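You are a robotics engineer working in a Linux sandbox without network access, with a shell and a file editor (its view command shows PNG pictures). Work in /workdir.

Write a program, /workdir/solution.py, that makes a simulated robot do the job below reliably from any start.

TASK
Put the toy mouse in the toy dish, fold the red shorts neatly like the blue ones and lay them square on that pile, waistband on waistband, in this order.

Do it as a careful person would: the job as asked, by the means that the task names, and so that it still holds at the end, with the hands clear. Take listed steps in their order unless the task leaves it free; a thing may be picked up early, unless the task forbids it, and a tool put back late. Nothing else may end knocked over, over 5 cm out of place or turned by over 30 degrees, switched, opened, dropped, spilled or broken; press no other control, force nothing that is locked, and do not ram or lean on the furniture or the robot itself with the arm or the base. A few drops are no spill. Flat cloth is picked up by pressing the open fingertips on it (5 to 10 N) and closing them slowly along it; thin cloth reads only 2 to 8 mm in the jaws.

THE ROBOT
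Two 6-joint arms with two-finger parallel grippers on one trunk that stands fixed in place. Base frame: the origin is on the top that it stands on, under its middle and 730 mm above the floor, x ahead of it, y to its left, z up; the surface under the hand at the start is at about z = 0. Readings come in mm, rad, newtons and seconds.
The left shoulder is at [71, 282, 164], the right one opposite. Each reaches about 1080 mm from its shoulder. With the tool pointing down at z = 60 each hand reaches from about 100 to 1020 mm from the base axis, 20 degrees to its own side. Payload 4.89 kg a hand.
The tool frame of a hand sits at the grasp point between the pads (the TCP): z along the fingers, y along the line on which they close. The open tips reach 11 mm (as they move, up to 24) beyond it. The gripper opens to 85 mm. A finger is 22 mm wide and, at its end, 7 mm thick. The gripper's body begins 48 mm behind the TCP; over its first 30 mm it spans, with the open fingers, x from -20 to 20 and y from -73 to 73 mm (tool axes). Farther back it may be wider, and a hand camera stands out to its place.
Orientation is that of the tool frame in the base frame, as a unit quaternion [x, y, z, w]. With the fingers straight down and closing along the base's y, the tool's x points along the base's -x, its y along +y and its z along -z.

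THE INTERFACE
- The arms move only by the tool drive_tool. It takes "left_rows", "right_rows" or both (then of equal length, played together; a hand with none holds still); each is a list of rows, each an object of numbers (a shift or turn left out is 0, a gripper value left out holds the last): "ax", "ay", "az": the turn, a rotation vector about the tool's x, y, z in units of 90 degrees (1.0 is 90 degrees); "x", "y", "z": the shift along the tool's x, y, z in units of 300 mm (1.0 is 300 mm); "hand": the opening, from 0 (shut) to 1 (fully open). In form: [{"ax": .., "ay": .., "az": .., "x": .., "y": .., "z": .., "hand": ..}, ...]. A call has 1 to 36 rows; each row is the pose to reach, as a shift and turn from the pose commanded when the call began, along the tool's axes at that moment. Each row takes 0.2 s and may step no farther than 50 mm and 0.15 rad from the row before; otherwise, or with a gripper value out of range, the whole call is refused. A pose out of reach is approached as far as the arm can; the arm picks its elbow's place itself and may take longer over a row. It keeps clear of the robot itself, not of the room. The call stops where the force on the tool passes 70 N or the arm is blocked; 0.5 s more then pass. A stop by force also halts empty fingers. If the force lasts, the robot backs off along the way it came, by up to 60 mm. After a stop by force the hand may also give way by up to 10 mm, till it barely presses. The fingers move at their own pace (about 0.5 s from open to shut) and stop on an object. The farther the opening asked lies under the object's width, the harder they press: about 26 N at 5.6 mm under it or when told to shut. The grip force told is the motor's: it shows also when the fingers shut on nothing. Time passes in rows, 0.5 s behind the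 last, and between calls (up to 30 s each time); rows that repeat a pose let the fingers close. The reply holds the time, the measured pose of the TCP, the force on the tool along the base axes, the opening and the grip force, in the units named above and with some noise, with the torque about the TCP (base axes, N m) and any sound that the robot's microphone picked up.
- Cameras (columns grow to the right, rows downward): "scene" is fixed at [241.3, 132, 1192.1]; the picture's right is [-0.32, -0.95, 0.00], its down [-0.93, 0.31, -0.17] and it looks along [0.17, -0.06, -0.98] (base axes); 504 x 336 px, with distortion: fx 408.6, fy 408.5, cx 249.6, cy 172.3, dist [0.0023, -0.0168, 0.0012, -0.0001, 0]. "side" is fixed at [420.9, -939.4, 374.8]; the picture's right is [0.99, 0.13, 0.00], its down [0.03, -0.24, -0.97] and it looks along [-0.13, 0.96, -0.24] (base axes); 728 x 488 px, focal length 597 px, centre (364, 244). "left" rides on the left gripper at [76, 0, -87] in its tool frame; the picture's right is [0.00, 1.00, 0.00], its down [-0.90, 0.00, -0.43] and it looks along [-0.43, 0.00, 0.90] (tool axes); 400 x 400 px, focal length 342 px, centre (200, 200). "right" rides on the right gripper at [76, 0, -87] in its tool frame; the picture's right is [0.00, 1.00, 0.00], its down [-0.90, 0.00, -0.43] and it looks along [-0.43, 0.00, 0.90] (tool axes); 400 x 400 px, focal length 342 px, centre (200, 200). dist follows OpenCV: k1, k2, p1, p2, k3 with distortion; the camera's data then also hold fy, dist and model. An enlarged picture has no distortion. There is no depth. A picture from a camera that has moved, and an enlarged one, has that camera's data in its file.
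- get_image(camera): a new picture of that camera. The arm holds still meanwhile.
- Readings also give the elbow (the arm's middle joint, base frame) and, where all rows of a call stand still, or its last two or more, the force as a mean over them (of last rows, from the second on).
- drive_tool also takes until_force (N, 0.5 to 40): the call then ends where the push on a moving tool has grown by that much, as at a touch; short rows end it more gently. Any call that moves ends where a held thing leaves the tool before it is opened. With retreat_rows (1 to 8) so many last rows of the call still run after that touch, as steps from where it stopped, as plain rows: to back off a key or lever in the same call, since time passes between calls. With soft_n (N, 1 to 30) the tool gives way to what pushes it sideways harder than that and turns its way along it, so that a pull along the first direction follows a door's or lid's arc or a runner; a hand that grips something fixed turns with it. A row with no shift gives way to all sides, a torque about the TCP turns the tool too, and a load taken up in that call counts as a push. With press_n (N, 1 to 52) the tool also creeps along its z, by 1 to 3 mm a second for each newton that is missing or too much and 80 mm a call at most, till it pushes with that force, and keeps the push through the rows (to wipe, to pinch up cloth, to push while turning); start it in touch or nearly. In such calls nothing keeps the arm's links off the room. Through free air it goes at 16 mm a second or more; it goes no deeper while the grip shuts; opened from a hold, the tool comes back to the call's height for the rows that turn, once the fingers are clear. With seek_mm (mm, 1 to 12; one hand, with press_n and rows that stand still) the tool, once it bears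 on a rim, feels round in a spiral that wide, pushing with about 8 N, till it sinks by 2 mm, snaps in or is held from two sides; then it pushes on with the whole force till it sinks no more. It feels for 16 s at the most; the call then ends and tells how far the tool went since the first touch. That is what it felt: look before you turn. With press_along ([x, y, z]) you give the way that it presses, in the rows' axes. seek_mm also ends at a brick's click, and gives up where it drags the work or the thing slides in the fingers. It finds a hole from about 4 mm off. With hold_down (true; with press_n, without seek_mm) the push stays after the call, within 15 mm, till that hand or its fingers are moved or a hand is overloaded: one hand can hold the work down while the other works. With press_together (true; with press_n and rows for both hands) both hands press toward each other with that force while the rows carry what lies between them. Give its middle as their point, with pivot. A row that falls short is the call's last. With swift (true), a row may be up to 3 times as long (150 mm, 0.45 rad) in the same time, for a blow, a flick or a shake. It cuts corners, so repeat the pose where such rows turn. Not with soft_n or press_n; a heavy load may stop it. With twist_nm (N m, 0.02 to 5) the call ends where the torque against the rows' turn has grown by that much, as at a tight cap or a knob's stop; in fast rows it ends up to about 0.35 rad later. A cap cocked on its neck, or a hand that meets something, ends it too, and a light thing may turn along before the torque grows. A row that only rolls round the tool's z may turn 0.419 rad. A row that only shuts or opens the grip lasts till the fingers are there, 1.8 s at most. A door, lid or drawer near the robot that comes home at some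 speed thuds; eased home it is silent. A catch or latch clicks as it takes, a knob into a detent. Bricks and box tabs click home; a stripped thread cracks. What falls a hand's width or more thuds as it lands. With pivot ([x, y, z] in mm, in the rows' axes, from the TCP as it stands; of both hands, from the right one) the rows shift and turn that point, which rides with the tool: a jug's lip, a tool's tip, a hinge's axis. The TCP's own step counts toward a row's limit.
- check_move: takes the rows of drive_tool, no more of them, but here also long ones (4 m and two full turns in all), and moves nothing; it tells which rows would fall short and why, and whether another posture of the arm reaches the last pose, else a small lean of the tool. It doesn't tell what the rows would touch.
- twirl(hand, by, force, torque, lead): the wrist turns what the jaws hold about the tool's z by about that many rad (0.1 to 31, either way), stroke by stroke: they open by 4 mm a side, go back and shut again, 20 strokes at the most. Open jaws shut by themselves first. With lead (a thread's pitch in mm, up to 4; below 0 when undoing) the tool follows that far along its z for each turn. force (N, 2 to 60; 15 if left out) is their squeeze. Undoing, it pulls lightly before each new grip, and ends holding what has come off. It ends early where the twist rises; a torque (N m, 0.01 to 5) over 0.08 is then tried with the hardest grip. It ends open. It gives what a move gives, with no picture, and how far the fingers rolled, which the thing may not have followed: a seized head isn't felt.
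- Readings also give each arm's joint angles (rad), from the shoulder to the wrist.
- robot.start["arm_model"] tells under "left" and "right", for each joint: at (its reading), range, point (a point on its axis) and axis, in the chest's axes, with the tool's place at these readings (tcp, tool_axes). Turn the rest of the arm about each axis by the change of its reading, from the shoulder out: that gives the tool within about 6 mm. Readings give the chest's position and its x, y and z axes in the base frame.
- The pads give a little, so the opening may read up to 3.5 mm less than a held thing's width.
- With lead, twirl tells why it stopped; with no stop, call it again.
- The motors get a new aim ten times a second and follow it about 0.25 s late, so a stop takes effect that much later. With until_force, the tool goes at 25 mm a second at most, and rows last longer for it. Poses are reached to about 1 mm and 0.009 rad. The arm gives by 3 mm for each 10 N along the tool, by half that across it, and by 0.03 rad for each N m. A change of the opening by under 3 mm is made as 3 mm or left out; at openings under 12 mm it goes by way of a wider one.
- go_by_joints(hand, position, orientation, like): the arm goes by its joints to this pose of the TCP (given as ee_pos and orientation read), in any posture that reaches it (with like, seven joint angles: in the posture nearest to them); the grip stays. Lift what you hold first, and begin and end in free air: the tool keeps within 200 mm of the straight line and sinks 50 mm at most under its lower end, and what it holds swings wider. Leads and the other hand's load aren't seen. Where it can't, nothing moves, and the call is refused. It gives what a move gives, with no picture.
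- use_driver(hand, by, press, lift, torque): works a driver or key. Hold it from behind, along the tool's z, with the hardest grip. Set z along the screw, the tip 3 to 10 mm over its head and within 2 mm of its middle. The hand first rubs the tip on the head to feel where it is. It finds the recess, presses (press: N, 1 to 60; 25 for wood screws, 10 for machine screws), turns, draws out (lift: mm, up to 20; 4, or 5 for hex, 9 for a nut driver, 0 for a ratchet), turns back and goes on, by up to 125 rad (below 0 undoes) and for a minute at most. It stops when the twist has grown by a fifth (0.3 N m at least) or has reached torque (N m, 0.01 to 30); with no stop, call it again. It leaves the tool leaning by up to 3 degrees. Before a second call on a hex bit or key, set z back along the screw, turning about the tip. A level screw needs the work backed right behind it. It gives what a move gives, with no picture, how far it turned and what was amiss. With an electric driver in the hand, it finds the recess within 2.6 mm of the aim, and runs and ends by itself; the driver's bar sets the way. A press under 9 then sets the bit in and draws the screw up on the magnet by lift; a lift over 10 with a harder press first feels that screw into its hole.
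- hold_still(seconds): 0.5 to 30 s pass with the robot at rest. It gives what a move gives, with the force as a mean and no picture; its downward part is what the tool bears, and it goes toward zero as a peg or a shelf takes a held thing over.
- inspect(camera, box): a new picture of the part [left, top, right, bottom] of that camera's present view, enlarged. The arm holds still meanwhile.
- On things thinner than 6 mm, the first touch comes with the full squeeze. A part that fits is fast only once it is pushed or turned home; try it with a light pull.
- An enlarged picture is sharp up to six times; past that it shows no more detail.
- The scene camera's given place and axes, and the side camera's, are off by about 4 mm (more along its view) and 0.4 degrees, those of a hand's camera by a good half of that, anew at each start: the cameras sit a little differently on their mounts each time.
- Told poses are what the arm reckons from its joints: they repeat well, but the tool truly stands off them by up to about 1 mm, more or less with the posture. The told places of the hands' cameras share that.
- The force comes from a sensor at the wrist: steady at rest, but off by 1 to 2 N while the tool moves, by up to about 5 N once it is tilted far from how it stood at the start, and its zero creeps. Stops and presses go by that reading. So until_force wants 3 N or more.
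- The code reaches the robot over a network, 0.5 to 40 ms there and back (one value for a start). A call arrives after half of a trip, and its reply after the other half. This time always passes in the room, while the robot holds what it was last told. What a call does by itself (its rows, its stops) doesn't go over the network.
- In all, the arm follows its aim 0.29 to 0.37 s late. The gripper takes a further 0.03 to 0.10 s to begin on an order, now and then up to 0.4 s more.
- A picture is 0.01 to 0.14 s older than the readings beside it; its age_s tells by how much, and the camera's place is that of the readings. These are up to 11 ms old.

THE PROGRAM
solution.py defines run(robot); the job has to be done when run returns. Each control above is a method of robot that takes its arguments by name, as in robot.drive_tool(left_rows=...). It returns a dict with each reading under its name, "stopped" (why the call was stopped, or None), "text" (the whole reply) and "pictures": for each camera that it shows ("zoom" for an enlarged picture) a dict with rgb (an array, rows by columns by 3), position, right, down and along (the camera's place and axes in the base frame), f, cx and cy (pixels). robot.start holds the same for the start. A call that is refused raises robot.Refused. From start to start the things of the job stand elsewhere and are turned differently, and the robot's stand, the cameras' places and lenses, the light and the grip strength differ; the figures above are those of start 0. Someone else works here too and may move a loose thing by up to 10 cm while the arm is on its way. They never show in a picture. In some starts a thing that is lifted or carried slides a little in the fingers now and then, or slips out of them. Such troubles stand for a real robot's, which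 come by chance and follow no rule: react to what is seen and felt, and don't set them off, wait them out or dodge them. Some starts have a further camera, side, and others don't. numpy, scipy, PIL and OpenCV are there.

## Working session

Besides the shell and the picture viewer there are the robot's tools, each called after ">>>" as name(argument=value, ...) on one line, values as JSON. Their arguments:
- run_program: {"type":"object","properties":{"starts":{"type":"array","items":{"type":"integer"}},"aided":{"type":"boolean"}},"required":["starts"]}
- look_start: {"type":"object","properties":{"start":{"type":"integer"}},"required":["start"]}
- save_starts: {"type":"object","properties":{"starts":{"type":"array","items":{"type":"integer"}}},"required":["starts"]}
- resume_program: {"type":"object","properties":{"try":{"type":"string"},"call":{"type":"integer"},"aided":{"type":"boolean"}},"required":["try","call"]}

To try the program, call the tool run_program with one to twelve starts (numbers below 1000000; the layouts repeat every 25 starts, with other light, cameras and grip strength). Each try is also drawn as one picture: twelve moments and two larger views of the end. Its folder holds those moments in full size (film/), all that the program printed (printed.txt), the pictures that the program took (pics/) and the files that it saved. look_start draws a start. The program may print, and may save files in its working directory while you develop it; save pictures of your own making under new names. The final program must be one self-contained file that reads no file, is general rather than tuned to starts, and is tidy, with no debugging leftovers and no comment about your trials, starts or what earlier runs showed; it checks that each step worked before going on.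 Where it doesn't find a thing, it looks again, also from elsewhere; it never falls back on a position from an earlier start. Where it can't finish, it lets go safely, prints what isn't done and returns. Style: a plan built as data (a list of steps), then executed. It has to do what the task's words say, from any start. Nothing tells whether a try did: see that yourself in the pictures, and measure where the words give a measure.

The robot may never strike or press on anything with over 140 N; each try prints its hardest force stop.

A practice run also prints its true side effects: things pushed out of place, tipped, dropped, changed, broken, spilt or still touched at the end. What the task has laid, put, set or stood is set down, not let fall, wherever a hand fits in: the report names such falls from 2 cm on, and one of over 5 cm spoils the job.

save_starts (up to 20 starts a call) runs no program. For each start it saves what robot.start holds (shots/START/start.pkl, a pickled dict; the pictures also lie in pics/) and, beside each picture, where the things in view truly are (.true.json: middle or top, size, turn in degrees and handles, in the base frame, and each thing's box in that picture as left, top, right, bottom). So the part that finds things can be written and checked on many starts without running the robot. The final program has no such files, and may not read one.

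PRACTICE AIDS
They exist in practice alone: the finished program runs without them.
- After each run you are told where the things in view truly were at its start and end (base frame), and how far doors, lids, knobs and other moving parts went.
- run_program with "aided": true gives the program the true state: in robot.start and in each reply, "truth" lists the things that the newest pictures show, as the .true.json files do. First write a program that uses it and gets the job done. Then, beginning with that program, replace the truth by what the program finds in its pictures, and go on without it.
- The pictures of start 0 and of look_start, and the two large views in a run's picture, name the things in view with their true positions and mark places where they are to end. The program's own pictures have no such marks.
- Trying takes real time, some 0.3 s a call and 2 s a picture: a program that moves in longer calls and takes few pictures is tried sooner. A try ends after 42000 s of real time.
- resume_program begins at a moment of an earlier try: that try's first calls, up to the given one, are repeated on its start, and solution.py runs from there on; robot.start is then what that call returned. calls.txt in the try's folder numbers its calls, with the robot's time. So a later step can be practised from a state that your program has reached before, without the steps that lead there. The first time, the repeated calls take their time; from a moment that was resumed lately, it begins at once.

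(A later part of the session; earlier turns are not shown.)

```bash
cd /workdir && ls && wc -l src/*.py dev/*.py && cat src/a_motion.py
```

```text
dev
pics
runs
shots
solution.py
src
start0
v
   365 src/a_motion.py
   163 src/b_eyes.py
   196 src/c_finding.py
   202 src/d_handling.py
   469 src/e_job.py
    57 dev/all.py
     8 dev/b1.py
    29 dev/cal.py
    15 dev/chk.py
    28 dev/dry.py
     7 dev/ed.py
    23 dev/fake.py
    27 dev/geo.py
    29 dev/kin.py
    19 dev/lay.py
    30 dev/lay2.py
   142 dev/lib.py
    13 dev/mont.py
   275 dev/motion.py
    19 dev/outl.py
     7 dev/pinches.py
     9 dev/rect.py
     4 dev/rsm.py
    15 dev/show.py
     7 dev/tags.py
    27 dev/views.py
    21 dev/vw.py
    64 dev/xl.py
    68 dev/xl2.py
  2338 total
"""Put the toy mouse in its dish, then fold the red shorts onto the pile of blue ones.

The shorts are spread by their waistband, lifted by their centre line so that they hang leg on
leg, drawn across the pile until the legs lie on it, and the waist is then turned over onto them.
"""
import itertools
from typing import Callable, NamedTuple

import cv2
import numpy as np
from scipy.ndimage import gaussian_filter1d, minimum_filter1d
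from scipy.optimize import minimize
from scipy.spatial import cKDTree
from scipy.spatial.transform import Rotation


class Trouble(Exception):
    """A step did not work out."""


# ---------------------------------------------------------------------------- geometry
# A hand's pose is [x, y, z, yaw, lean_x, lean_y] in mm and degrees: the place of the shut
# fingertips, the line on which the fingers close, and how they lean out of the vertical.

HANDS = ("left", "right")
OTHER = {"left": "right", "right": "left"}
BASE = {"left": np.array([60.0, 420.0]), "right": np.array([60.0, -420.0])}
UP = np.array([0.0, 0.0, 1.0])
TIP = 24.0      # the shut fingertips beyond the tool's point
FREE = np.nan   # a lean that is left to the planner


def heading(degrees):
    a = np.radians(degrees)
    return np.stack([np.cos(a), np.sin(a)], -1)


def bearing(v):
    v = np.asarray(v, float)
    return np.degrees(np.arctan2(v[..., 1], v[..., 0]))


def wrap(degrees):
    return (degrees + 180.0) % 360.0 - 180.0


def length(v):
    return np.linalg.norm(v, axis=-1)


def unit(v):
    v = np.asarray(v, float)
    return v / np.maximum(length(v), 1e-9)[..., None]


def dot(a, b):
    return (a * b).sum(-1)


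class Frame:
    """Flat axes on the table: 'across' points along yaw, 'along' a quarter turn to its left."""

    def __init__(self, origin, yaw):
        self.origin, self.yaw = np.array(origin, float), float(yaw)
        self.axes = heading(np.array([yaw, yaw + 90.0]))

    def world(self, points):
        return self.origin + np.asarray(points, float) @ self.axes

    def local(self, points):
        return (np.asarray(points, float) - self.origin) @ self.axes.T


def pose(xy, z, yaw, lean=(FREE, FREE)):
    return np.array([xy[0], xy[1], z, yaw, lean[0], lean[1]], float)


def raised(p, by):
    return p + np.array([0, 0, by, 0, 0, 0.0])


def loosened(p):
    return pose(p, p[2], p[3])


def tool_axes(poses):
    """Rotation matrices of an array of poses."""
    poses = np.atleast_2d(poses)
    c, s = heading(poses[:, 3]).T
    o = np.zeros(len(poses))
    upright = np.stack([np.stack([-s, c, o], 1), np.stack([c, s, o], 1), np.stack([o, o, o - 1], 1)], 2)
    lean = np.radians(np.stack([poses[:, 5], -poses[:, 4], o], 1))
    return Rotation.from_rotvec(lean).as_matrix() @ upright


def pose_of(tcp, axes):
    lean = unit(axes[:2, 2]) * np.degrees(np.arccos(np.clip(-axes[2, 2], -1, 1)))
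    upright = Rotation.from_rotvec(np.radians([-lean[1], lean[0], 0.0]))
    tip = tcp + TIP * axes[:, 2]
    return pose(tip, tip[2], bearing(upright.apply(axes[:, 1])), lean)


def tip_shortfall(opening):
    """How far the open fingertips stand back from the shut ones."""
    return np.interp(opening, [0, 20, 40, 60, 75, 85], [0, 0.4, 2, 5.3, 9.3, 13])


# ---------------------------------------------------------------------------- reach and clearance

LINK_RADII = np.array([62, 60, 50, 58, 42, 42, 42, 42, 40, 12, 18, 18], float)
LINK_ROOM = np.array([46, 46, 66, 66, 66, 48, 44, 44, 38, 38, 38, 38], float)  # wished from the other arm
CAMERA_POST = np.array([[[[0.0, 0.0, 0.0], [0.0, 0.0, 1100.0]]]])
MAX_MISS = 14.0   # mm by which a wished clearance may be missed
MAX_ROLL = 166.0  # range of the last joint


def posture(hand, poses):
    """The arm's links as segments, its stretch, the wrist's distance from the base, and the last joint."""
    poses = np.atleast_2d(poses)
    axes = tool_axes(poses)
    x, y, z = axes[:, :, 0], axes[:, :, 1], axes[:, :, 2]
    tcp = poses[:, :3] - TIP * z
    side = 1.0 if hand == "left" else -1.0
    foot = np.broadcast_to(np.r_[BASE[hand], 0.0], tcp.shape)
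    shoulder = foot + 164 * UP
    wrist3 = tcp - 242 * z
    radius = length((wrist3 - foot)[:, :2])
    swing = bearing(wrist3 - foot) + side * np.degrees(np.arcsin(134 / np.maximum(radius, 140)))
    ahead = np.c_[heading(swing), np.zeros(len(tcp))]
    inward = side * np.cross(ahead, UP)
    last_link = side * unit(np.cross(inward, z))
    wrist2 = wrist3 - 100 * last_link
    wrist1 = wrist2 - 127 * inward
    out, high = dot(wrist1 - shoulder, ahead), (wrist1 - shoulder)[:, 2]
    stretch = np.hypot(out, high)
    span = np.clip(stretch, 60, 816)
    pitch = np.arctan2(out, high) - np.arccos((425**2 + span**2 - 392**2) / (850 * span))
    elbow = shoulder + 425 * (np.sin(pitch)[:, None] * ahead + np.cos(pitch)[:, None] * UP)
    links = [(foot, shoulder + 20 * UP), (shoulder, shoulder + 150 * inward),
             (shoulder + 138 * inward, elbow + 138 * inward), (elbow + 150 * inward, elbow - 5 * inward),
             (elbow + 7 * inward, wrist1), (wrist1 - 15 * inward, wrist2), (wrist2 - 15 * last_link, wrist3),
             (wrist3 - 15 * z, wrist3 + 120 * z), (wrist3 + 120 * z, tcp - 60 * z), (tcp - 60 * z, tcp + 15 * z),
             (tcp - 87 * z, tcp - 87 * z + 76 * x), (tcp - 50 * z - 55 * y, tcp - 50 * z + 55 * y)]
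    roll = np.degrees(np.arctan2(dot(y, last_link), -dot(x, last_link)))
    return np.moveaxis(np.array(links), 2, 0), stretch, radius, roll


def segment_gaps(first, second):
    """Distances between all pairs out of two sets of segments, for each sample."""
    a, u = first[:, :, None, 0], (first[:, :, 1] - first[:, :, 0])[:, :, None]
    c, v = second[:, None, :, 0], (second[:, :, 1] - second[:, :, 0])[:, None]
    w = a - c
    uu, uv, vv, uw, vw = dot(u, u), dot(u, v), dot(v, v), dot(u, w), dot(v, w)
    s = np.clip((uv * vw - vv * uw) / (uu * vv - uv * uv + 1e-6), 0, 1)
    t = np.clip((uv * s + vw) / vv, 0, 1)
    s = np.clip((uv * t - uw) / uu, 0, 1)
    return length(w + s[..., None] * u - t[..., None] * v)


def misses(poses):
    """By how many mm each wish for reach and clearance is missed; poses is (samples, hand, 6)."""
    missed, arms = [], []
    for i, hand in enumerate(HANDS):
        links, stretch, radius, _ = posture(hand, poses[:, i])
        own = segment_gaps(links[:, 5:], links[:, :3]) - LINK_RADII[5:, None] - LINK_RADII[:3]
        post = segment_gaps(links[:, 2:], CAMERA_POST)[:, :, 0] - LINK_RADII[2:]
        lowest = (links[..., 2].min(2) - LINK_RADII)[:, [5, 7, 8, 10, 11]].min(1)
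        missed += [stretch - 795, 215 - radius, 50 - own.min((1, 2)), 50 - post.min(1),
                   np.minimum(poses[:, i, 2], 70) + 10 - lowest, 4 * (length(poses[:, i, 4:]) - 65)]
        arms.append(links)
    between = segment_gaps(*arms) - LINK_RADII[:, None] - LINK_RADII
    short = np.maximum(LINK_ROOM[:, None], LINK_ROOM) - between
    missed += [short[:, :5].max((1, 2)), short[:, 5:, :5].max((1, 2)), short[:, 5:, 5:].max((1, 2))]
    return np.maximum(np.stack(missed, 1), 0)


def subdivide(keys, shift, turn):
    """Key poses (keys, hand, 6) with poses put between them, and where the keys went."""
    change = np.nan_to_num(np.diff(keys, axis=0))
    need = np.maximum(length(change[..., :3]) / shift, length(change[..., 3:]) / turn).max(1)
    marks = np.r_[0, np.cumsum(np.maximum(np.ceil(need - 1e-6), 1))].astype(int)
    parts = [np.linspace(a, b, n, endpoint=False) for a, b, n in zip(keys, keys[1:], np.diff(marks))]
    dense = np.concatenate(parts + [keys[-1:]])
    dense[marks] = keys
    return dense, marks


class Path:
    """Key poses of both hands, with the free leans made as small and smooth as reach and clearance allow.

    slants maps the (key, hand) of each pinch to the lean wanted there along the line on which the fingers close.
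    Underway, the first poses are the present ones, and only what gets worse than in them counts as missed."""

    def __init__(self, keys, slants=None, underway=False):
        poses, self.marks = subdivide(np.array(keys, float), 80.0, 30.0)
        count = len(poses)
        free = np.isnan(poses[:, :, 4:])
        for i, k in itertools.product((0, 1), (4, 5)):
            known = np.flatnonzero(~free[:, i, k - 4])
            poses[:, i, k] = np.interp(np.arange(count), known, poses[known, i, k]) if len(known) else 0.0
        closing, slant = np.zeros((count, 2, 2)), np.zeros((count, 2))
        for (key, hand), value in (slants or {}).items():
            at = self.marks[key], HANDS.index(hand)
            closing[at], slant[at] = heading(poses[at][3]), value
        upright = 0.02 + 0.6 * length(closing)[..., None]
        nudges = np.zeros((5, 1, 2, 6))
        for j in range(4):
            nudges[j + 1, 0, j // 2, 4 + j % 2] = 0.2

        def cost(values):
            lean = poses[:, :, 4:]
            lean[free] = values
            missed = (misses((poses + nudges).reshape(-1, 2, 6)) ** 2).sum(1).reshape(5, count)
            change, askew = np.diff(lean, axis=0), dot(lean, closing) - slant
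            slope = ((missed[1:] - missed[0]) / 0.2).T.reshape(count, 2, 2)
            slope += 2 * upright * lean + 8 * askew[..., None] * closing
            slope[1:] += 0.5 * change
            slope[:-1] -= 0.5 * change
            total = missed[0].sum() + (upright * lean**2).sum() + 0.25 * (change**2).sum() + 4 * (askew**2).sum()
            return total, slope[free]

        values = poses[:, :, 4:][free]
        if len(values):
            values = minimize(cost, values, jac=True, method="L-BFGS-B", options={"maxfun": 70, "ftol": 1e-3}).x
        self.cost = cost(values)[0]
        self.poses, self.keys = poses, poses[self.marks]
        missed = misses(poses)
        self.miss = np.where(missed > missed[0] + 1, missed, 0).max() if underway else missed.max()
        for i, hand in enumerate(HANDS):
            roll = np.unwrap(posture(hand, poses[:, i])[3], period=360)
            self.miss = max(self.miss, 3 * (np.abs(roll).max() - MAX_ROLL))
        self.cost += 10 * self.miss**2


def path_from(here, ways):
    """The path from the hands' poses through each one's way (a list of poses); a hand without one stays."""
    count = max(len(way) for way in ways.values())
    return Path(np.stack([[here[hand]] + list(ways.get(hand, [here[hand]] * count)) for hand in HANDS], 1), underway=True)


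# ---------------------------------------------------------------------------- the arms

class Arms:
    """Drives the hands through poses and keeps the latest readings."""

    TRAVEL_HEIGHT = 190.0

    def __init__(self, robot):
        self.robot = robot
        self.readings = dict(robot.start)
        self.aim = {hand: self.measured(hand) for hand in HANDS}

    def note(self, reply):
        self.readings.update(reply)
        return reply

    def measured(self, hand):
        axes = Rotation.from_quat(self.readings[hand + "_orientation"]).as_matrix()
        return pose_of(np.array(self.readings[hand + "_ee_pos"], float), axes)

    def force(self, hand):
        return np.array(self.readings[hand + "_ft_force"], float)

    def opening(self, hand):
        return self.readings[hand + "_opening"]

    def astray(self, hand):
        now, aim = self.measured(hand), self.aim[hand]
        return length(now[:3] - aim[:3]) > 16 or np.abs(tool_axes(now) - tool_axes(aim)).max() > 0.12

    def resync(self, hand):
        now = self.measured(hand)
        now[3] = self.aim[hand][3] + wrap(now[3] - self.aim[hand][3])
        self.aim[hand] = now

    def play(self, rows, openings=None, **options):
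        """Run through rows of poses (hand: poses), with openings (hand: mm, one or one a row)."""
        count = len(next(iter(rows.values())))
        feeling = "press_n" in options or "until_force" in options
        for first in range(0, count, 36):
            call = {}
            for hand, poses in rows.items():
                part = np.asarray(poses)[first:first + 36]
                axes = tool_axes(self.aim[hand])[0]
                turned = axes.T @ tool_axes(part)
                shifts = (part[:, :3] - self.aim[hand][:3]) @ axes + TIP * (UP - turned[:, :, 2])
                turns = Rotation.from_matrix(turned).as_rotvec()
                call[hand + "_rows"] = [dict(zip(("x", "y", "z", "ax", "ay", "az"), map(float, values)))
                                        for values in np.c_[shifts / 300, turns / (np.pi / 2)]]
                if hand in (openings or {}):
                    for row, width in zip(call[hand + "_rows"], np.broadcast_to(openings[hand], count)[first:]):
                        row["hand"] = float(np.clip(width / 85, 0, 1))
            try:
                reply = self.note(self.robot.drive_tool(**call, **options))
            except self.robot.Refused as refusal:
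                raise Trouble("a move was refused (%s)" % refusal) from refusal
            for hand, poses in rows.items():
                self.aim[hand] = np.array(poses[min(first + 36, count) - 1])
            short = reply["stopped"] or any(self.astray(hand) for hand in rows)
            if feeling or short:
                for hand in rows:
                    self.resync(hand)
            if short and not feeling:
                raise Trouble("a move ended short (%s)" % (reply["stopped"] or "out of reach"))
            if reply["stopped"]:
                break
        return reply

    def follow(self, poses, openings=None, step=42.0, **options):
        """Run through poses (samples, hand, 6), the first being the present one, at so many mm a row."""
        poses = np.array(poses)
        poses[0] = [self.aim[hand] for hand in HANDS]
        swift = step > 45
        dense = subdivide(poses, step, 18.0 if swift else 7.0)[0][1:]
        rows = {hand: dense[:, i] for i, hand in enumerate(HANDS)
                if np.abs(dense[:, i] - self.aim[hand]).max() > 0.01 or hand in (openings or {})}
        if swift:
            options["swift"] = True
        return self.play(rows, openings, **options) if rows else None

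    def move(self, ways, openings=None, step=42.0, **options):
        path = path_from(self.aim, ways)
        if path.miss > MAX_MISS:
            raise Trouble("no clear way for the arms")
        return self.follow(path.poses, openings, step, **options)

    def grip(self, openings):
        return self.play({hand: [self.aim[hand]] for hand in openings}, openings)

    def sweep(self, hand, here, goal, bend):
        """A way to the goal that goes up, round the arm's base and down, and keeps the last joint in range."""
        goal = np.array(goal)
        ends = np.array([here[:2], goal[:2]]) - BASE[hand]
        swing = wrap(np.diff(bearing(ends))[0])
        turn = swing + posture(hand, here)[3][0] - posture(hand, np.nan_to_num(goal))[3][0]
        goal[3] = here[3] + turn + wrap(goal[3] - here[3] - turn)
        heights = np.maximum([here[2], goal[2]], self.TRAVEL_HEIGHT)
        way = []
        for s in np.linspace(0, 1, 7):
            radius = np.interp(s, [0, 1], length(ends)) + bend * np.sin(np.pi * s)
            way.append(pose(BASE[hand] + radius * heading(bearing(ends[0]) + s * swing),
                            np.interp(s, [0, 1], heights), here[3] + s * (goal[3] - here[3])))
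        return [raised(here, min(40.0, heights[0] - here[2]))] + way + [goal]

    def travel(self, goals, openings=None, step=85.0):
        """Take the hands to their goals through free air: together if they can, else in turn or by way of their rests."""
        apart = [{hand: goals[hand]} for hand in goals]
        rests = [{hand: self.rest(hand)} for hand in HANDS]
        routes = [[goals], apart, apart[::-1], [rests[0], goals], [rests[1], goals], rests + apart, rests[::-1] + apart[::-1]]
        for route, bend in itertools.product(routes, (0.0, -120.0, 120.0)):
            here, paths = dict(self.aim), []
            for leg in route:
                paths.append(path_from(here, {hand: self.sweep(hand, here[hand], goal, bend) for hand, goal in leg.items()}))
                here = dict(zip(HANDS, paths[-1].keys[-1]))
                if paths[-1].miss > MAX_MISS:
                    break
            else:
                return self.follow(np.concatenate([paths[0].poses] + [path.poses[1:] for path in paths[1:]]), openings, step)
        raise Trouble("no clear way for the arms")

    @staticmethod
    def rest(hand):
        """A pose out to the hand's own side, clear of the work."""
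        side = 1.0 if hand == "left" else -1.0
        return pose(BASE[hand] + 430 * heading(side * 30.0), 360.0, 90 + side * 45.0, (0.0, 0.0))
```

```bash
cd /workdir && cat src/b_eyes.py src/c_finding.py
```

```text
# ---------------------------------------------------------------------------- looking

CAMERA_AT = np.array([76.0, 0.0, -87.0])  # a hand's camera in its tool frame
CAMERA_AXES = np.array([[0.0, 1.0, 0.0], [-0.903, 0.0, -0.43], [-0.43, 0.0, 0.903]])  # right, down, along


def project(picture, points):
    """Pixel positions of points in a picture, and their depths."""
    d = np.asarray(points, float) - picture["position"]
    depth = np.maximum(d @ np.asarray(picture["along"]), 1.0)
    x, y = d @ np.asarray(picture["right"]) / depth, d @ np.asarray(picture["down"]) / depth
    if picture.get("dist") is not None:
        k1, k2, p1, p2, k3 = picture["dist"]
        r = np.minimum(x * x + y * y, 1.5)
        bulge = 1 + k1 * r + k2 * r**2 + k3 * r**3
        x, y = x * bulge + 2 * p1 * x * y + p2 * (r + 2 * x * x), y * bulge + p1 * (r + 2 * y * y) + 2 * p2 * x * y
    fy = picture.get("fy") or picture["f"]
    return np.stack([picture["cx"] + picture["f"] * x, picture["cy"] + fy * y], -1) - 0.5, depth


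def viewpoints(hand, target, height):
    """Poses from which the hand's camera looks at the target, and how far each is from straight above it."""
    outward = unit(target - BASE[hand])
    poses, offsets = [], []
    for shift, drop, turn in itertools.product((0, -90, 90, -180, -300, -420), (0, 70), range(0, 360, 20)):
        eye = np.r_[target + shift * outward, height - drop]
        along = unit(np.r_[target, 0.0] - eye)
        right = unit(np.cross(np.r_[heading(turn), 0.0], along))
        axes = np.stack([right, np.cross(along, right), along], 1) @ CAMERA_AXES
        poses.append(pose_of(eye - axes @ CAMERA_AT, axes))
        offsets.append(abs(shift) + drop)
    return np.array(poses), np.array(offsets)


class Eyes:
    """Takes pictures, and marks in each what the arms hide."""

    def __init__(self, arms):
        self.arms = arms

    def picture(self, camera):
        picture = dict(self.arms.note(self.arms.robot.get_image(camera=camera))["pictures"][camera])
        return dict(picture, camera=camera, hidden=self.hidden(picture, camera))

    def enlarged(self, picture, target, half):
        """A sharper picture of the table round the target, from where the given one was just taken."""
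        corners = [(*(target + half * np.array(d)), 0.0) for d in ((1, 0), (0, 1), (-1, 0), (0, -1))]
        pixels = project(picture, corners)[0]
        centre, size = pixels.mean(0), length(pixels - pixels.mean(0)).max()
        box = np.clip([centre - size, centre + size], 0, picture["hidden"].shape[::-1]).astype(int).ravel().tolist()
        zoom = dict(self.arms.note(self.arms.robot.inspect(camera=picture["camera"], box=box))["pictures"]["zoom"])
        return dict(zoom, camera=picture["camera"], hidden=self.hidden(zoom, picture["camera"]))

    def hidden(self, picture, camera):
        mask = np.zeros(picture["rgb"].shape[:2], np.uint8)
        for hand in HANDS:
            now = self.arms.measured(hand)
            parts = list(zip(posture(hand, now)[0][0], LINK_RADII + 8))
            if hand == camera:
                _, y, z = tool_axes(now)[0].T
                gap = self.arms.opening(hand) / 2
                parts = parts[:5] + [(now[:3] + np.array([s * (gap + 6) * y - 14 * z, s * (gap + 12) * y - 64 * z]), 16)
                                     for s in (-1, 1)]
            for (a, b), radius in parts:
                pixels, depths = project(picture, np.linspace(a, b, int(length(b - a) / radius * 3) + 2))
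                for (u, v), depth in zip(pixels, depths):
                    if depth > 40 and max(abs(u), abs(v)) < 5000:
                        cv2.circle(mask, (int(u), int(v)), int(picture["f"] * radius / depth), 1, -1)
        return mask

    def look(self, target, height, hands=HANDS, opening=85.0):
        """A picture of the target from above, by whichever hand gets the better view; the other one rests."""
        arms, choices = self.arms, []
        for hand in hands:
            poses, offsets = viewpoints(hand, np.asarray(target, float), height)
            both = np.stack([poses if h == hand else np.tile(arms.rest(h), (len(poses), 1)) for h in HANDS], 1)
            roll = posture(hand, poses)[3]
            cost = (offsets + 0.25 * np.abs(roll - posture(hand, arms.aim[hand])[3])
                    + 0.1 * length(poses[:, :3] - arms.aim[hand][:3])
                    + 50 * misses(both).max(1) + 50 * np.maximum(np.abs(roll) - 150, 0))
            choices += [(cost[k], hand, poses[k]) for k in np.argsort(cost)[:3]]
        for _, hand, goal in sorted(choices, key=lambda choice: choice[0]):
            try:
                arms.travel({hand: goal, OTHER[hand]: arms.rest(OTHER[hand])}, {hand: opening})
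            except Trouble:
                continue
            arms.grip({hand: opening})
            return self.picture(hand)
        raise Trouble("no view of the table at %s" % np.round(target))


class TopView:
    """Pictures laid flat on the table, in the axes of a frame: columns go across, rows along.

    Later pictures fill in what earlier ones do not show; height is a number or a function of the place."""

    def __init__(self, pictures, frame, half, height, grain=1.5):
        self.frame, self.grain = frame, grain
        ticks = np.arange(-half, half, grain)
        self.low = ticks[0]
        self.ground = frame.world(np.stack(np.meshgrid(ticks, ticks), -1))
        shape = self.ground.shape[:2]
        points = np.dstack([self.ground, height(self.ground) if callable(height) else np.full(shape, height)])
        self.rgb, self.seen = np.zeros(shape + (3,), np.float32), np.zeros(shape, bool)
        for picture in pictures:
            pixels = project(picture, points)[0].astype(np.float32)
            shown = cv2.remap(1 - picture["hidden"], pixels, None, cv2.INTER_NEAREST) > 0
            colours = cv2.remap(picture["rgb"], pixels, None, cv2.INTER_LINEAR, borderMode=cv2.BORDER_REPLICATE)
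            self.rgb[~self.seen] = colours[~self.seen] / 255
            self.seen |= shown
        hue, self.saturation, self.value = cv2.split(cv2.cvtColor(cv2.GaussianBlur(self.rgb, (0, 0), 0.7), cv2.COLOR_RGB2HSV))
        self.hue = (hue + 45) % 360 - 45

    def world(self, pixels):
        return self.frame.world(self.low + np.asarray(pixels, float) * self.grain)

    def pixels(self, points):
        return (self.frame.local(points) - self.low) / self.grain

    def filled(self, polygon):
        mask = np.zeros(self.seen.shape, np.uint8)
        return cv2.fillPoly(mask, [np.round(self.pixels(polygon) * 8).astype(np.int32)], 1, shift=3) > 0

    def coloured(self, hues, saturation):
        return self.seen & (self.hue > hues[0]) & (self.hue < hues[1]) & (self.saturation > saturation) & (self.value > 0.06)

    def red(self):
        return self.coloured((-22, 15), 0.27)

    def blue(self):
        return self.coloured((165, 240), 0.1)

    def purple(self):
        return self.coloured((246, 305), 0.2)

    def warmth(self):
        """How far blue falls short of green: more on the wood than on the floor."""
        _, green, blue = cv2.split(cv2.GaussianBlur(self.rgb, (0, 0), 1.0))
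        return (green - blue) / (green + 0.02)

    def yellow(self):
        red, green, blue = cv2.split(np.log(cv2.GaussianBlur(self.rgb, (0, 0), 0.8) + 0.02))
        yellowness, wood = 2 * green - red - blue, self.coloured((20, 40), 0.35)
        return self.coloured((32, 70), 0.25) & (yellowness > 0.2 + (np.median(yellowness[wood]) if wood.any() else 0.1))

    def patches(self, mask, least, bridge=3.0):
        """The outlines (world points) of the mask's patches of at least so many mm2, the largest first."""
        size = 2 * int(bridge / self.grain / 2) + 1
        mask = cv2.morphologyEx(mask.astype(np.uint8), cv2.MORPH_CLOSE, np.ones((size, size), np.uint8))
        mask = cv2.morphologyEx(mask, cv2.MORPH_OPEN, np.ones((2, 2), np.uint8), anchor=(0, 0))
        contours = cv2.findContours(mask, cv2.RETR_EXTERNAL, cv2.CHAIN_APPROX_NONE)[0]
        contours = sorted(contours, key=cv2.contourArea, reverse=True)
        return [self.world(c[::-1, 0]) for c in contours if cv2.contourArea(c) * self.grain**2 >= least]

    def cut_off(self, outline):
        """The points at which the outline only ends because nothing more is seen."""
        unseen = cv2.dilate(np.pad(~self.seen, 1, constant_values=True).astype(np.uint8), np.ones((7, 7), np.uint8))[1:-1, 1:-1]
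        return outline[self.sample(unseen, outline[None])[0] > 0]

    def sample(self, layer, points):
        return cv2.remap(layer, self.pixels(points).astype(np.float32), None, cv2.INTER_LINEAR)


# ---------------------------------------------------------------------------- finding things
# Outlines are arrays of table points that run anticlockwise.

# The folded shorts, across from the centre fold and along from the cross fold to the waistband.
FOLDED = np.array([(6, 9), (274, 0), (288, 25), (309, 170), (290, 201), (212, 202), (199, 271), (5, 273)], float)
# The shorts leg on leg, across from the centre fold and along from the waistband to the hems.
HALVED = np.array([(0, 0), (190, 0), (238, 110), (278, 266), (310, 450), (35, 460), (10, 269), (0, 250)], float)
# The spread shorts, across from the hems to the waistband's middle, and along the waistband.
SPREAD = np.array([(15, -186), (15, 186), (-115, 236), (-251, 256), (-447, 256), (-447, -256), (-251, -256), (-115, -236)], float)
PILE_HEIGHT = 32.0
DISH_HEIGHT = 30.0
MOUSE_HEIGHT = 26.0
BAND_WIDTH = 35.0


def area(outline):
    return cv2.contourArea(np.float32(outline))


def middle(outline):
    m = cv2.moments(np.float32(outline))
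    return np.array([m["m10"], m["m01"]]) / m["m00"]


def hull(points):
    return cv2.convexHull(np.float32(points))[:, 0].astype(float)


def depth_in(outline, points):
    """How far the points lie inside the outline's hull; outside it is below zero."""
    corners = hull(outline)
    inward = heading(bearing(np.roll(corners, -1, 0) - corners) + 90)
    return (np.asarray(points, float) @ inward.T - dot(corners, inward)).min(-1)


def depth_at(outline, point):
    """How far a point lies inside the outline itself."""
    return cv2.pointPolygonTest(np.float32(outline), tuple(map(float, point)), True)


def evenly(outline, step):
    closed = np.vstack([outline, outline[:1]])
    run = np.r_[0, np.cumsum(length(np.diff(closed, axis=0)))]
    return np.stack([np.interp(np.arange(0, run[-1], step), run, c) for c in closed.T], 1)


def smooth(outline, blur=3.0):
    """The outline without its pixel steps, with a point each millimetre."""
    return evenly(gaussian_filter1d(evenly(outline, 1.0), blur, axis=0, mode="wrap"), 1.0)


def farthest(outline, yaw):
    return outline[np.argmax(outline @ heading(yaw))]


def box_of(outline):
    """The frame in the middle of the outline's smallest box, with 'across' on its long side, and the box's size."""
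    centre, size, yaw = cv2.minAreaRect(np.float32(outline))
    return Frame(centre, yaw if size[0] >= size[1] else yaw + 90), np.array(sorted(size, reverse=True))


class Match(NamedTuple):
    """How a pattern lies best on an outline: its frame, their mean distance, and how far the outline strays out and in."""
    frame: Frame
    gap: float
    outward: float
    inward: float


def match(pattern, outline, yaws, points=None):
    """Lay the pattern on the outline, or on the given points of it, starting from each of the yaws."""
    points = evenly(outline, 6.0) if points is None else points
    dense = evenly(pattern, 1.5)
    tree, matches = cKDTree(dense), []
    for yaw in yaws:
        frame = Frame(Frame(middle(outline), yaw).world(-middle(pattern)), yaw)
        for _ in range(40):
            gaps, nearest = tree.query(frame.local(points))
            weights = 1 / (1 + (gaps / (4 + np.median(gaps))) ** 2)
            a, b = (np.average(p, 0, weights) for p in (dense[nearest], points))
            spread = (weights[:, None] * (dense[nearest] - a)).T @ (points - b)
            yaw = bearing((spread[0, 0] + spread[1, 1], spread[0, 1] - spread[1, 0]))
            frame = Frame(b - Frame((0, 0), yaw).world(a), yaw)
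        depths = np.array([depth_at(pattern, point) for point in frame.local(points)])
        matches.append(Match(frame, np.abs(depths).mean(), -depths.min(), depths.max()))
    return min(matches, key=lambda found: found.gap)


def pile_frame(view, outline):
    """The frame of the pile with this outline, or None if what shows of it has not the shape of folded shorts."""
    covered = cv2.dilate((view.red() | ~view.seen).astype(np.uint8), np.ones((13, 13), np.uint8))
    points = evenly(outline, 5.0)
    bare = view.sample(covered, points[None])[0] == 0
    if bare.mean() < 0.55:
        return None
    found = match(FOLDED, outline, box_of(outline)[0].yaw + np.arange(0, 360, 90), points[bare])
    return found.frame if found.gap < 6.5 else None


def mouse_frame(outline):
    """The frame in the middle of the mouse's body, with 'across' from head to tail."""
    m = cv2.moments(np.float32(outline))
    return Frame(middle(outline), bearing((m["mu20"] - m["mu02"], 2 * m["mu11"])) / 2)


def table_points(view, near):
    """The rim of the bare wood that the view shows round the given place."""
    warmth = cv2.medianBlur(view.warmth(), 5)
    woodlike = view.coloured((16, 50), 0.15)
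    close = woodlike & (length(view.ground - near) < 260)
    if close.sum() * view.grain**2 < 10000:
        return np.empty((0, 2))
    wood = woodlike & (warmth > np.median(warmth[close]) - 0.07)
    wood = cv2.morphologyEx(wood.astype(np.uint8), cv2.MORPH_OPEN, np.ones((3, 3), np.uint8), iterations=int(12 / view.grain))
    patches = [p for p in view.patches(wood, 8000) if length(p - near).min() < 260 or depth_in(p, near) > 0]
    return hull(np.vstack(patches)) if patches else np.empty((0, 2))


def angles_of(outline, reach):
    """The inside angle at each point of a smooth outline, between the points so far before and after it."""
    return (bearing(np.roll(outline, reach, 0) - outline) - bearing(np.roll(outline, -reach, 0) - outline)) % 360


def seam_strength(view, corner, edge, side):
    """How plainly the waistband's seam shows beside a corner: as a thin dark line in even cloth, parallel to the edge."""
    shade, strength = np.log(view.value + 0.03), 0.0
    across, along = np.meshgrid(np.arange(6.0, 52.0), np.arange(5.0, 19.0))
    for skew in (-0.2, -0.1, 0.0, 0.1, 0.2):
        rows = view.sample(shade, corner + (across + skew * (along - 11))[..., None] * side + along[..., None] * edge)
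        profile = np.median(rows, 0)
        for k in np.flatnonzero(np.abs(across[0] - BAND_WIDTH) < 8.5):
            depth = np.percentile(np.minimum(rows[:, k - 5], rows[:, k + 5]) - rows[:, k], 30)
            uneven = np.abs(rows[:, :k - 5] - np.median(rows[:, :k - 5])).mean() + abs(profile[k - 7] - profile[k + 7]) / 2
            strength = max(strength, min(depth, 0.28 - depth) / (uneven + 0.03))
    return strength


class Corner(NamedTuple):
    """An end of the waistband, with unit vectors along the band and from it into the cloth."""
    point: np.ndarray
    edge: np.ndarray
    inward: np.ndarray


def waist_corners(view, outline):
    """Up to two waist corners that face each other: right angles of the outline with the band's seam across one side."""
    angles, bends, found = angles_of(outline, 24), angles_of(outline, 10), []
    for k in np.flatnonzero((angles == minimum_filter1d(angles, 48, mode="wrap")) & (angles < 125)):
        for way in (1, -1):
            run = (k + way * np.arange(-40, 41)) % len(outline)
            edge, side = unit(outline[run[70]] - outline[run[46]]), unit(outline[run[10]] - outline[run[34]])
            square = np.exp(-((abs(wrap(bearing(edge) - bearing(side))) - 90) / 40) ** 2)
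            strength = square * seam_strength(view, outline[k], edge, side)
            if strength > 0.6 and bends[run[:40]].max() < 210:
                found.append((strength, Corner(outline[k], edge, unit(side - dot(side, edge) * edge))))
    choices = [(min(strength, 3.0) / 10, [corner]) for strength, corner in found]
    for (first, a), (second, b) in itertools.combinations(found, 2):
        line = b.point - a.point
        facing = (1 + dot(a.edge, unit(line))) * (1 - dot(b.edge, unit(line))) / 4
        if 120 < length(line) < 400:
            choices.append((facing * np.sqrt(first * second), [a, b]))
    return max(choices, key=lambda choice: choice[0])[1] if choices else []


class Marks(NamedTuple):
    """Points of spread shorts; the frame lies at the waistband's middle, with 'across' from the hems to the waist."""
    frame: Frame
    corners: list
    hems: np.ndarray  # the inner hem corners in that frame, the left one first
    gap: float        # the outline's mean distance from that of smoothly spread shorts


def spread_marks(outline):
    """The marks of the shorts with this outline, or None if they do not lie spread."""
    found = match(SPREAD, hull(outline), range(0, 360, 45))
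    waist = np.array([farthest(outline, found.frame.yaw + turn) for turn in (38, -38)])
    if found.gap > 28 or area(outline) < 0.7 * area(SPREAD) or not 300 < length(waist[0] - waist[1]) < 420:
        return None
    frame = Frame(waist.mean(0), bearing(waist[0] - waist[1]) - 90)
    across, along = frame.local(outline).T
    sides = [along[(np.abs(across + 45) < 25) & (side * along > 0)].mean() for side in (1, -1)]
    frame = Frame(frame.world((np.median(across[(np.abs(along) < 25) & (across > -200)]), np.mean(sides))), frame.yaw)
    local = frame.local(outline)
    crotch = np.argmax(np.where((np.abs(local[:, 1]) < 70) & (local[:, 0] < -150), local[:, 0], -np.inf))
    runs = [local[(crotch - side * np.arange(300)) % len(local)] for side in (1, -1)]
    hems = np.array([run[np.argmax(run @ (-1.0, -side))] for run, side in zip(runs, (1, -1))])
    corners = [Corner(point, -side * frame.axes[1], -frame.axes[0]) for point, side in zip(waist, (1, -1))]
    return Marks(frame, corners, hems, found.gap)


def creased_share(view, polygon):
    """The share of a patch of cloth that shows creases or the edges of layers."""
    shade = cv2.GaussianBlur(np.log(view.value + 0.03), (0, 0), 2.0 / view.grain)
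    return (np.hypot(*np.gradient(shade, view.grain))[view.filled(polygon)] > 0.02).mean()
```

```bash
cd /workdir && cat src/d_handling.py
```

```text
# ---------------------------------------------------------------------------- handling cloth

HOLDING = (1.3, 24.0)  # what shut jaws read with something in them


class Grip(NamedTuple):
    """Where a hand pinches cloth. At an edge it slants and drifts inward, so that a finger gets under it."""
    spot: np.ndarray
    height: float
    yaw: float
    opening: float = 42.0
    slant: float = 0.0
    drift: float = 0.0
    reads: tuple = HOLDING       # what the jaws read on a sound hold
    shifts: tuple = (5.0, -5.0)  # along their line, for further pinches


def edge_grip(point, height, inward, bite, reads=HOLDING):
    return Grip(point + heading(inward) * (bite - 14) / 2, height, inward, bite + 14, 12.0, 0.4, reads, (9.0, 17.0))


def touching(p, opening):
    """The pose in which the fingertips, so far open, stand round p's place and just touch its height."""
    x, y, z = tool_axes(p)[0].T
    return raised(p, 11 * abs(x[2]) + (opening / 2 + 7) * abs(y[2])) + np.r_[z * tip_shortfall(opening), 0, 0, 0]


def carry_path(grips, ways):
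    """The best path down to the grips (keys 0 and 1), up (key 2) and on through the ways; the jaws may face either way."""
    count, paths = 3 + max(len(way) for way in ways.values()), []
    for flips in itertools.product((0.0, 180.0), repeat=len(grips)):
        keys, slants = {hand: np.tile(Arms.rest(hand), (count, 1)) for hand in HANDS}, {}
        for (hand, grip), flip in zip(grips.items(), flips):
            down = pose(grip.spot, grip.height, grip.yaw)
            keys[hand] = np.array([raised(down, 110), down, raised(down, 25)] + list(ways[hand])) + [0, 0, 0, flip, 0, 0]
            slants[1, hand] = -grip.slant if flip else grip.slant
        paths.append(Path(np.stack([keys[hand] for hand in HANDS], 1), slants))
    return min(paths, key=lambda path: path.cost)


class Pincher:
    """Pinches cloth up, carries it and lets it go."""

    PRESS = 7.0

    def __init__(self, arms):
        self.arms = arms
        self.taken_at = {}

    def holds(self, hand, reads=HOLDING):
        return reads[0] < self.arms.opening(hand) < reads[1]

    def take(self, grips, path, glance):
        """Go to the grips and pinch them, anew where the jaws read amiss; glance(hand) comes before the first touch."""
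        if path.miss > MAX_MISS:
            raise Trouble("the arms cannot make that move with the shorts")
        arms = self.arms
        arms.travel(dict(zip(HANDS, path.keys[0])), {hand: grip.opening for hand, grip in grips.items()})
        posed = dict(zip(HANDS, self.counted(path.keys[1:2])[0]))
        self.approach(grips, posed)
        for hand in grips:
            glance(hand)
        self.pinch(grips, posed)
        for hand, grip in grips.items():
            for shift in grip.shifts:
                if self.holds(hand, grip.reads):
                    break
                again = {hand: grip._replace(opening=grip.opening + (2 * shift if grip.drift else 0))}
                shifted = {hand: posed[hand] + np.r_[shift * heading(grip.yaw), 0, 0, 0, 0]}
                arms.move({hand: [raised(arms.aim[hand], -17)]})
                arms.grip({hand: again[hand].opening})
                arms.move({hand: [raised(arms.aim[hand], 30)]})
                self.approach(again, shifted)
                self.pinch(again, shifted)
        self.check(grips)

    def counted(self, poses):
        """The poses with their yaws shifted by whole turns to begin where the hands are."""
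        poses = np.array(poses)
        poses[:, :, 3] += 360 * np.round(([self.arms.aim[hand][3] for hand in HANDS] - poses[0, :, 3]) / 360)
        return poses

    def approach(self, grips, posed):
        near = {hand: raised(touching(posed[hand], grip.opening), 4) for hand, grip in grips.items()}
        self.arms.move({hand: [loosened(raised(near[hand], 36)), near[hand]] for hand in grips},
                       {hand: grip.opening for hand, grip in grips.items()}, step=36)

    def pinch(self, grips, posed):
        """Press the open fingertips on the cloth, close them along it and lift."""
        arms, wide = self.arms, {hand: grip.opening for hand, grip in grips.items()}

        def drifted(hand, shut):
            return np.r_[heading(grips[hand].yaw) * grips[hand].drift * shut, 0, 0, 0, 0]

        def closed_to(hand, opening):
            return touching(posed[hand], opening) - touching(posed[hand], wide[hand]) + drifted(hand, wide[hand] - opening)

        for _ in range(4):
            arms.play({hand: [arms.aim[hand]] * 2 for hand in grips}, wide, press_n=self.PRESS)
            if all(arms.force(hand)[2] > 4.5 for hand in grips):
                break
        else:
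            raise Trouble("the fingertips met nothing to pinch")
        count = int(np.ceil((max(wide.values()) - 17) / 7))
        closing = {hand: np.linspace(wide[hand], 17, count + 1)[1:] for hand in grips}
        arms.play({hand: [arms.aim[hand] + closed_to(hand, opening) for opening in closing[hand]] for hand in grips},
                  closing, press_n=self.PRESS)
        self.taken_at.update({hand: arms.aim[hand] for hand in grips})
        arms.play({hand: [raised(arms.aim[hand] + drifted(hand, shut), z) for shut, z in ((5, 2.5), (10, 5), (15, 9), (20, 25))]
                   for hand in grips}, dict.fromkeys(grips, 0.0))

    def check(self, hands):
        for hand in hands:
            if not self.holds(hand):
                raise Trouble("the %s hand has no hold of the shorts" % hand)

    def carry(self, path, first, last, held, step=42.0):
        """Follow the path from one of its keys to another."""
        self.arms.follow(self.counted(path.poses[path.marks[first]:path.marks[last] + 1]), step=step)
        self.check(held)

    def tauten(self, lay):
        """Draw the hands apart, step by step, until the cloth between them pulls; gives their distance."""
        arms = self.arms
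        line = arms.aim["left"][:2] - arms.aim["right"][:2]
        span, apart = length(line), np.r_[unit(line) / 2, 0, 0, 0, 0]

        def pull():
            return dot(arms.force("right") - arms.force("left"), apart[:3])

        def widen(by, **options):
            arms.move({"left": [loosened(arms.aim["left"] + by * apart)], "right": [loosened(arms.aim["right"] - by * apart)]},
                      **options)
            return length(arms.aim["left"][:2] - arms.aim["right"][:2])

        slack = pull()
        if span < lay.taut - 45:
            span = widen(lay.taut - 35 - span, until_force=7.0)
        while pull() - slack < lay.pull and span < lay.taut + 60:
            span = widen(5.0 if pull() - slack > lay.pull / 2 else 11.0)
            self.check(HANDS)
        return span

    def hang_and_lay(self, path, frame, lay, surface):
        """With both hands holding: lift the cloth, draw it taut, lay it down and let go."""
        self.carry(path, 2, 5, HANDS)
        span = self.tauten(lay) if lay.pull else lay.taut
        self.arms.move(laying(self.arms.aim, frame, lay, span, surface))
        self.check(HANDS)
        self.release(HANDS)

    def release(self, hands, away=(0.0, 0.0)):
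        """Open the jaws and draw them up out of the cloth."""
        arms = self.arms
        arms.grip(dict.fromkeys(hands, 32.0))
        shift = np.r_[away, 70, 0, 0, 0]
        arms.move({hand: [arms.aim[hand] + 0.2 * shift, loosened(arms.aim[hand] + shift)] for hand in hands}, step=30.0)


class Lay(NamedTuple):
    """How cloth that hangs between the hands is drawn down onto the table along a frame's 'across'."""
    taut: float    # their distance once the cloth is taut, about
    pull: float    # the force that tells so, or 0 where the distance is known
    share: float   # how much of that distance lies to the left of the frame's origin
    course: list   # across, and height


def lifting(grips, frame, lay):
    """Ways that lift cloth from two grips until it hangs, turned part of the way to the frame."""
    left, right = grips["left"].spot, grips["right"].spot
    centre, yaw, span = (left + right) / 2, bearing(left - right), length(left - right)
    shift, turn = frame.world((lay.course[0][0], 0.0)) - centre, wrap(frame.yaw + 90 - yaw)
    ways = {hand: [] for hand in HANDS}
    for up, on in ((0.2, 0.0), (0.85, 0.1), (1.0, 0.25)):
        for hand, side in zip(HANDS, (0.5, -0.5)):
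            spot = centre + on * shift + side * max(span - 10, 180) * heading(yaw + on * turn)
            askew = wrap(2 * (yaw + (0 if grips[hand].slant else 90) - grips[hand].yaw)) / 2
            ways[hand].append(pose(spot, up * lay.course[0][1], grips[hand].yaw + askew + on * turn))
    return ways


def laying(hanging, frame, lay, span, surface):
    """Ways from the hands' poses with the cloth hanging between them, through the lay's course."""
    line = hanging["left"][:2] - hanging["right"][:2]
    turn, ways = wrap(frame.yaw + 90 - bearing(line)), {}
    for hand, share in zip(HANDS, (lay.share, lay.share - 1)):
        spots = frame.world([(across, share * span) for across, _ in lay.course])
        ways[hand] = [pose(spot, max(z, surface(spot, 30.0) + (z + 3 * lay.course[-1][1]) / 4), hanging[hand][3] + turn)
                      for spot, (_, z) in zip(spots, lay.course)]
    centre, goal = (hanging["left"] + hanging["right"]) / 2, (ways["left"][0] + ways["right"][0]) / 2
    between = [{hand: pose((centre + s * (goal - centre))[:2] + side * span * heading(bearing(line) + s * turn),
                           centre[2] + s * (goal - centre)[2], hanging[hand][3] + s * turn)
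                for hand, side in zip(HANDS, (0.5, -0.5))} for s in (0.0, 0.25, 0.5, 0.75)]
    return {hand: [poses[hand] for poses in between] + ways[hand] for hand in HANDS}


def hanging_path(grips, frame, lay, surface):
    up = lifting(grips, frame, lay)
    down = laying({hand: up[hand][-1] for hand in HANDS}, frame, lay, lay.taut, surface)
    return carry_path(grips, {hand: up[hand] + down[hand] for hand in HANDS})
```

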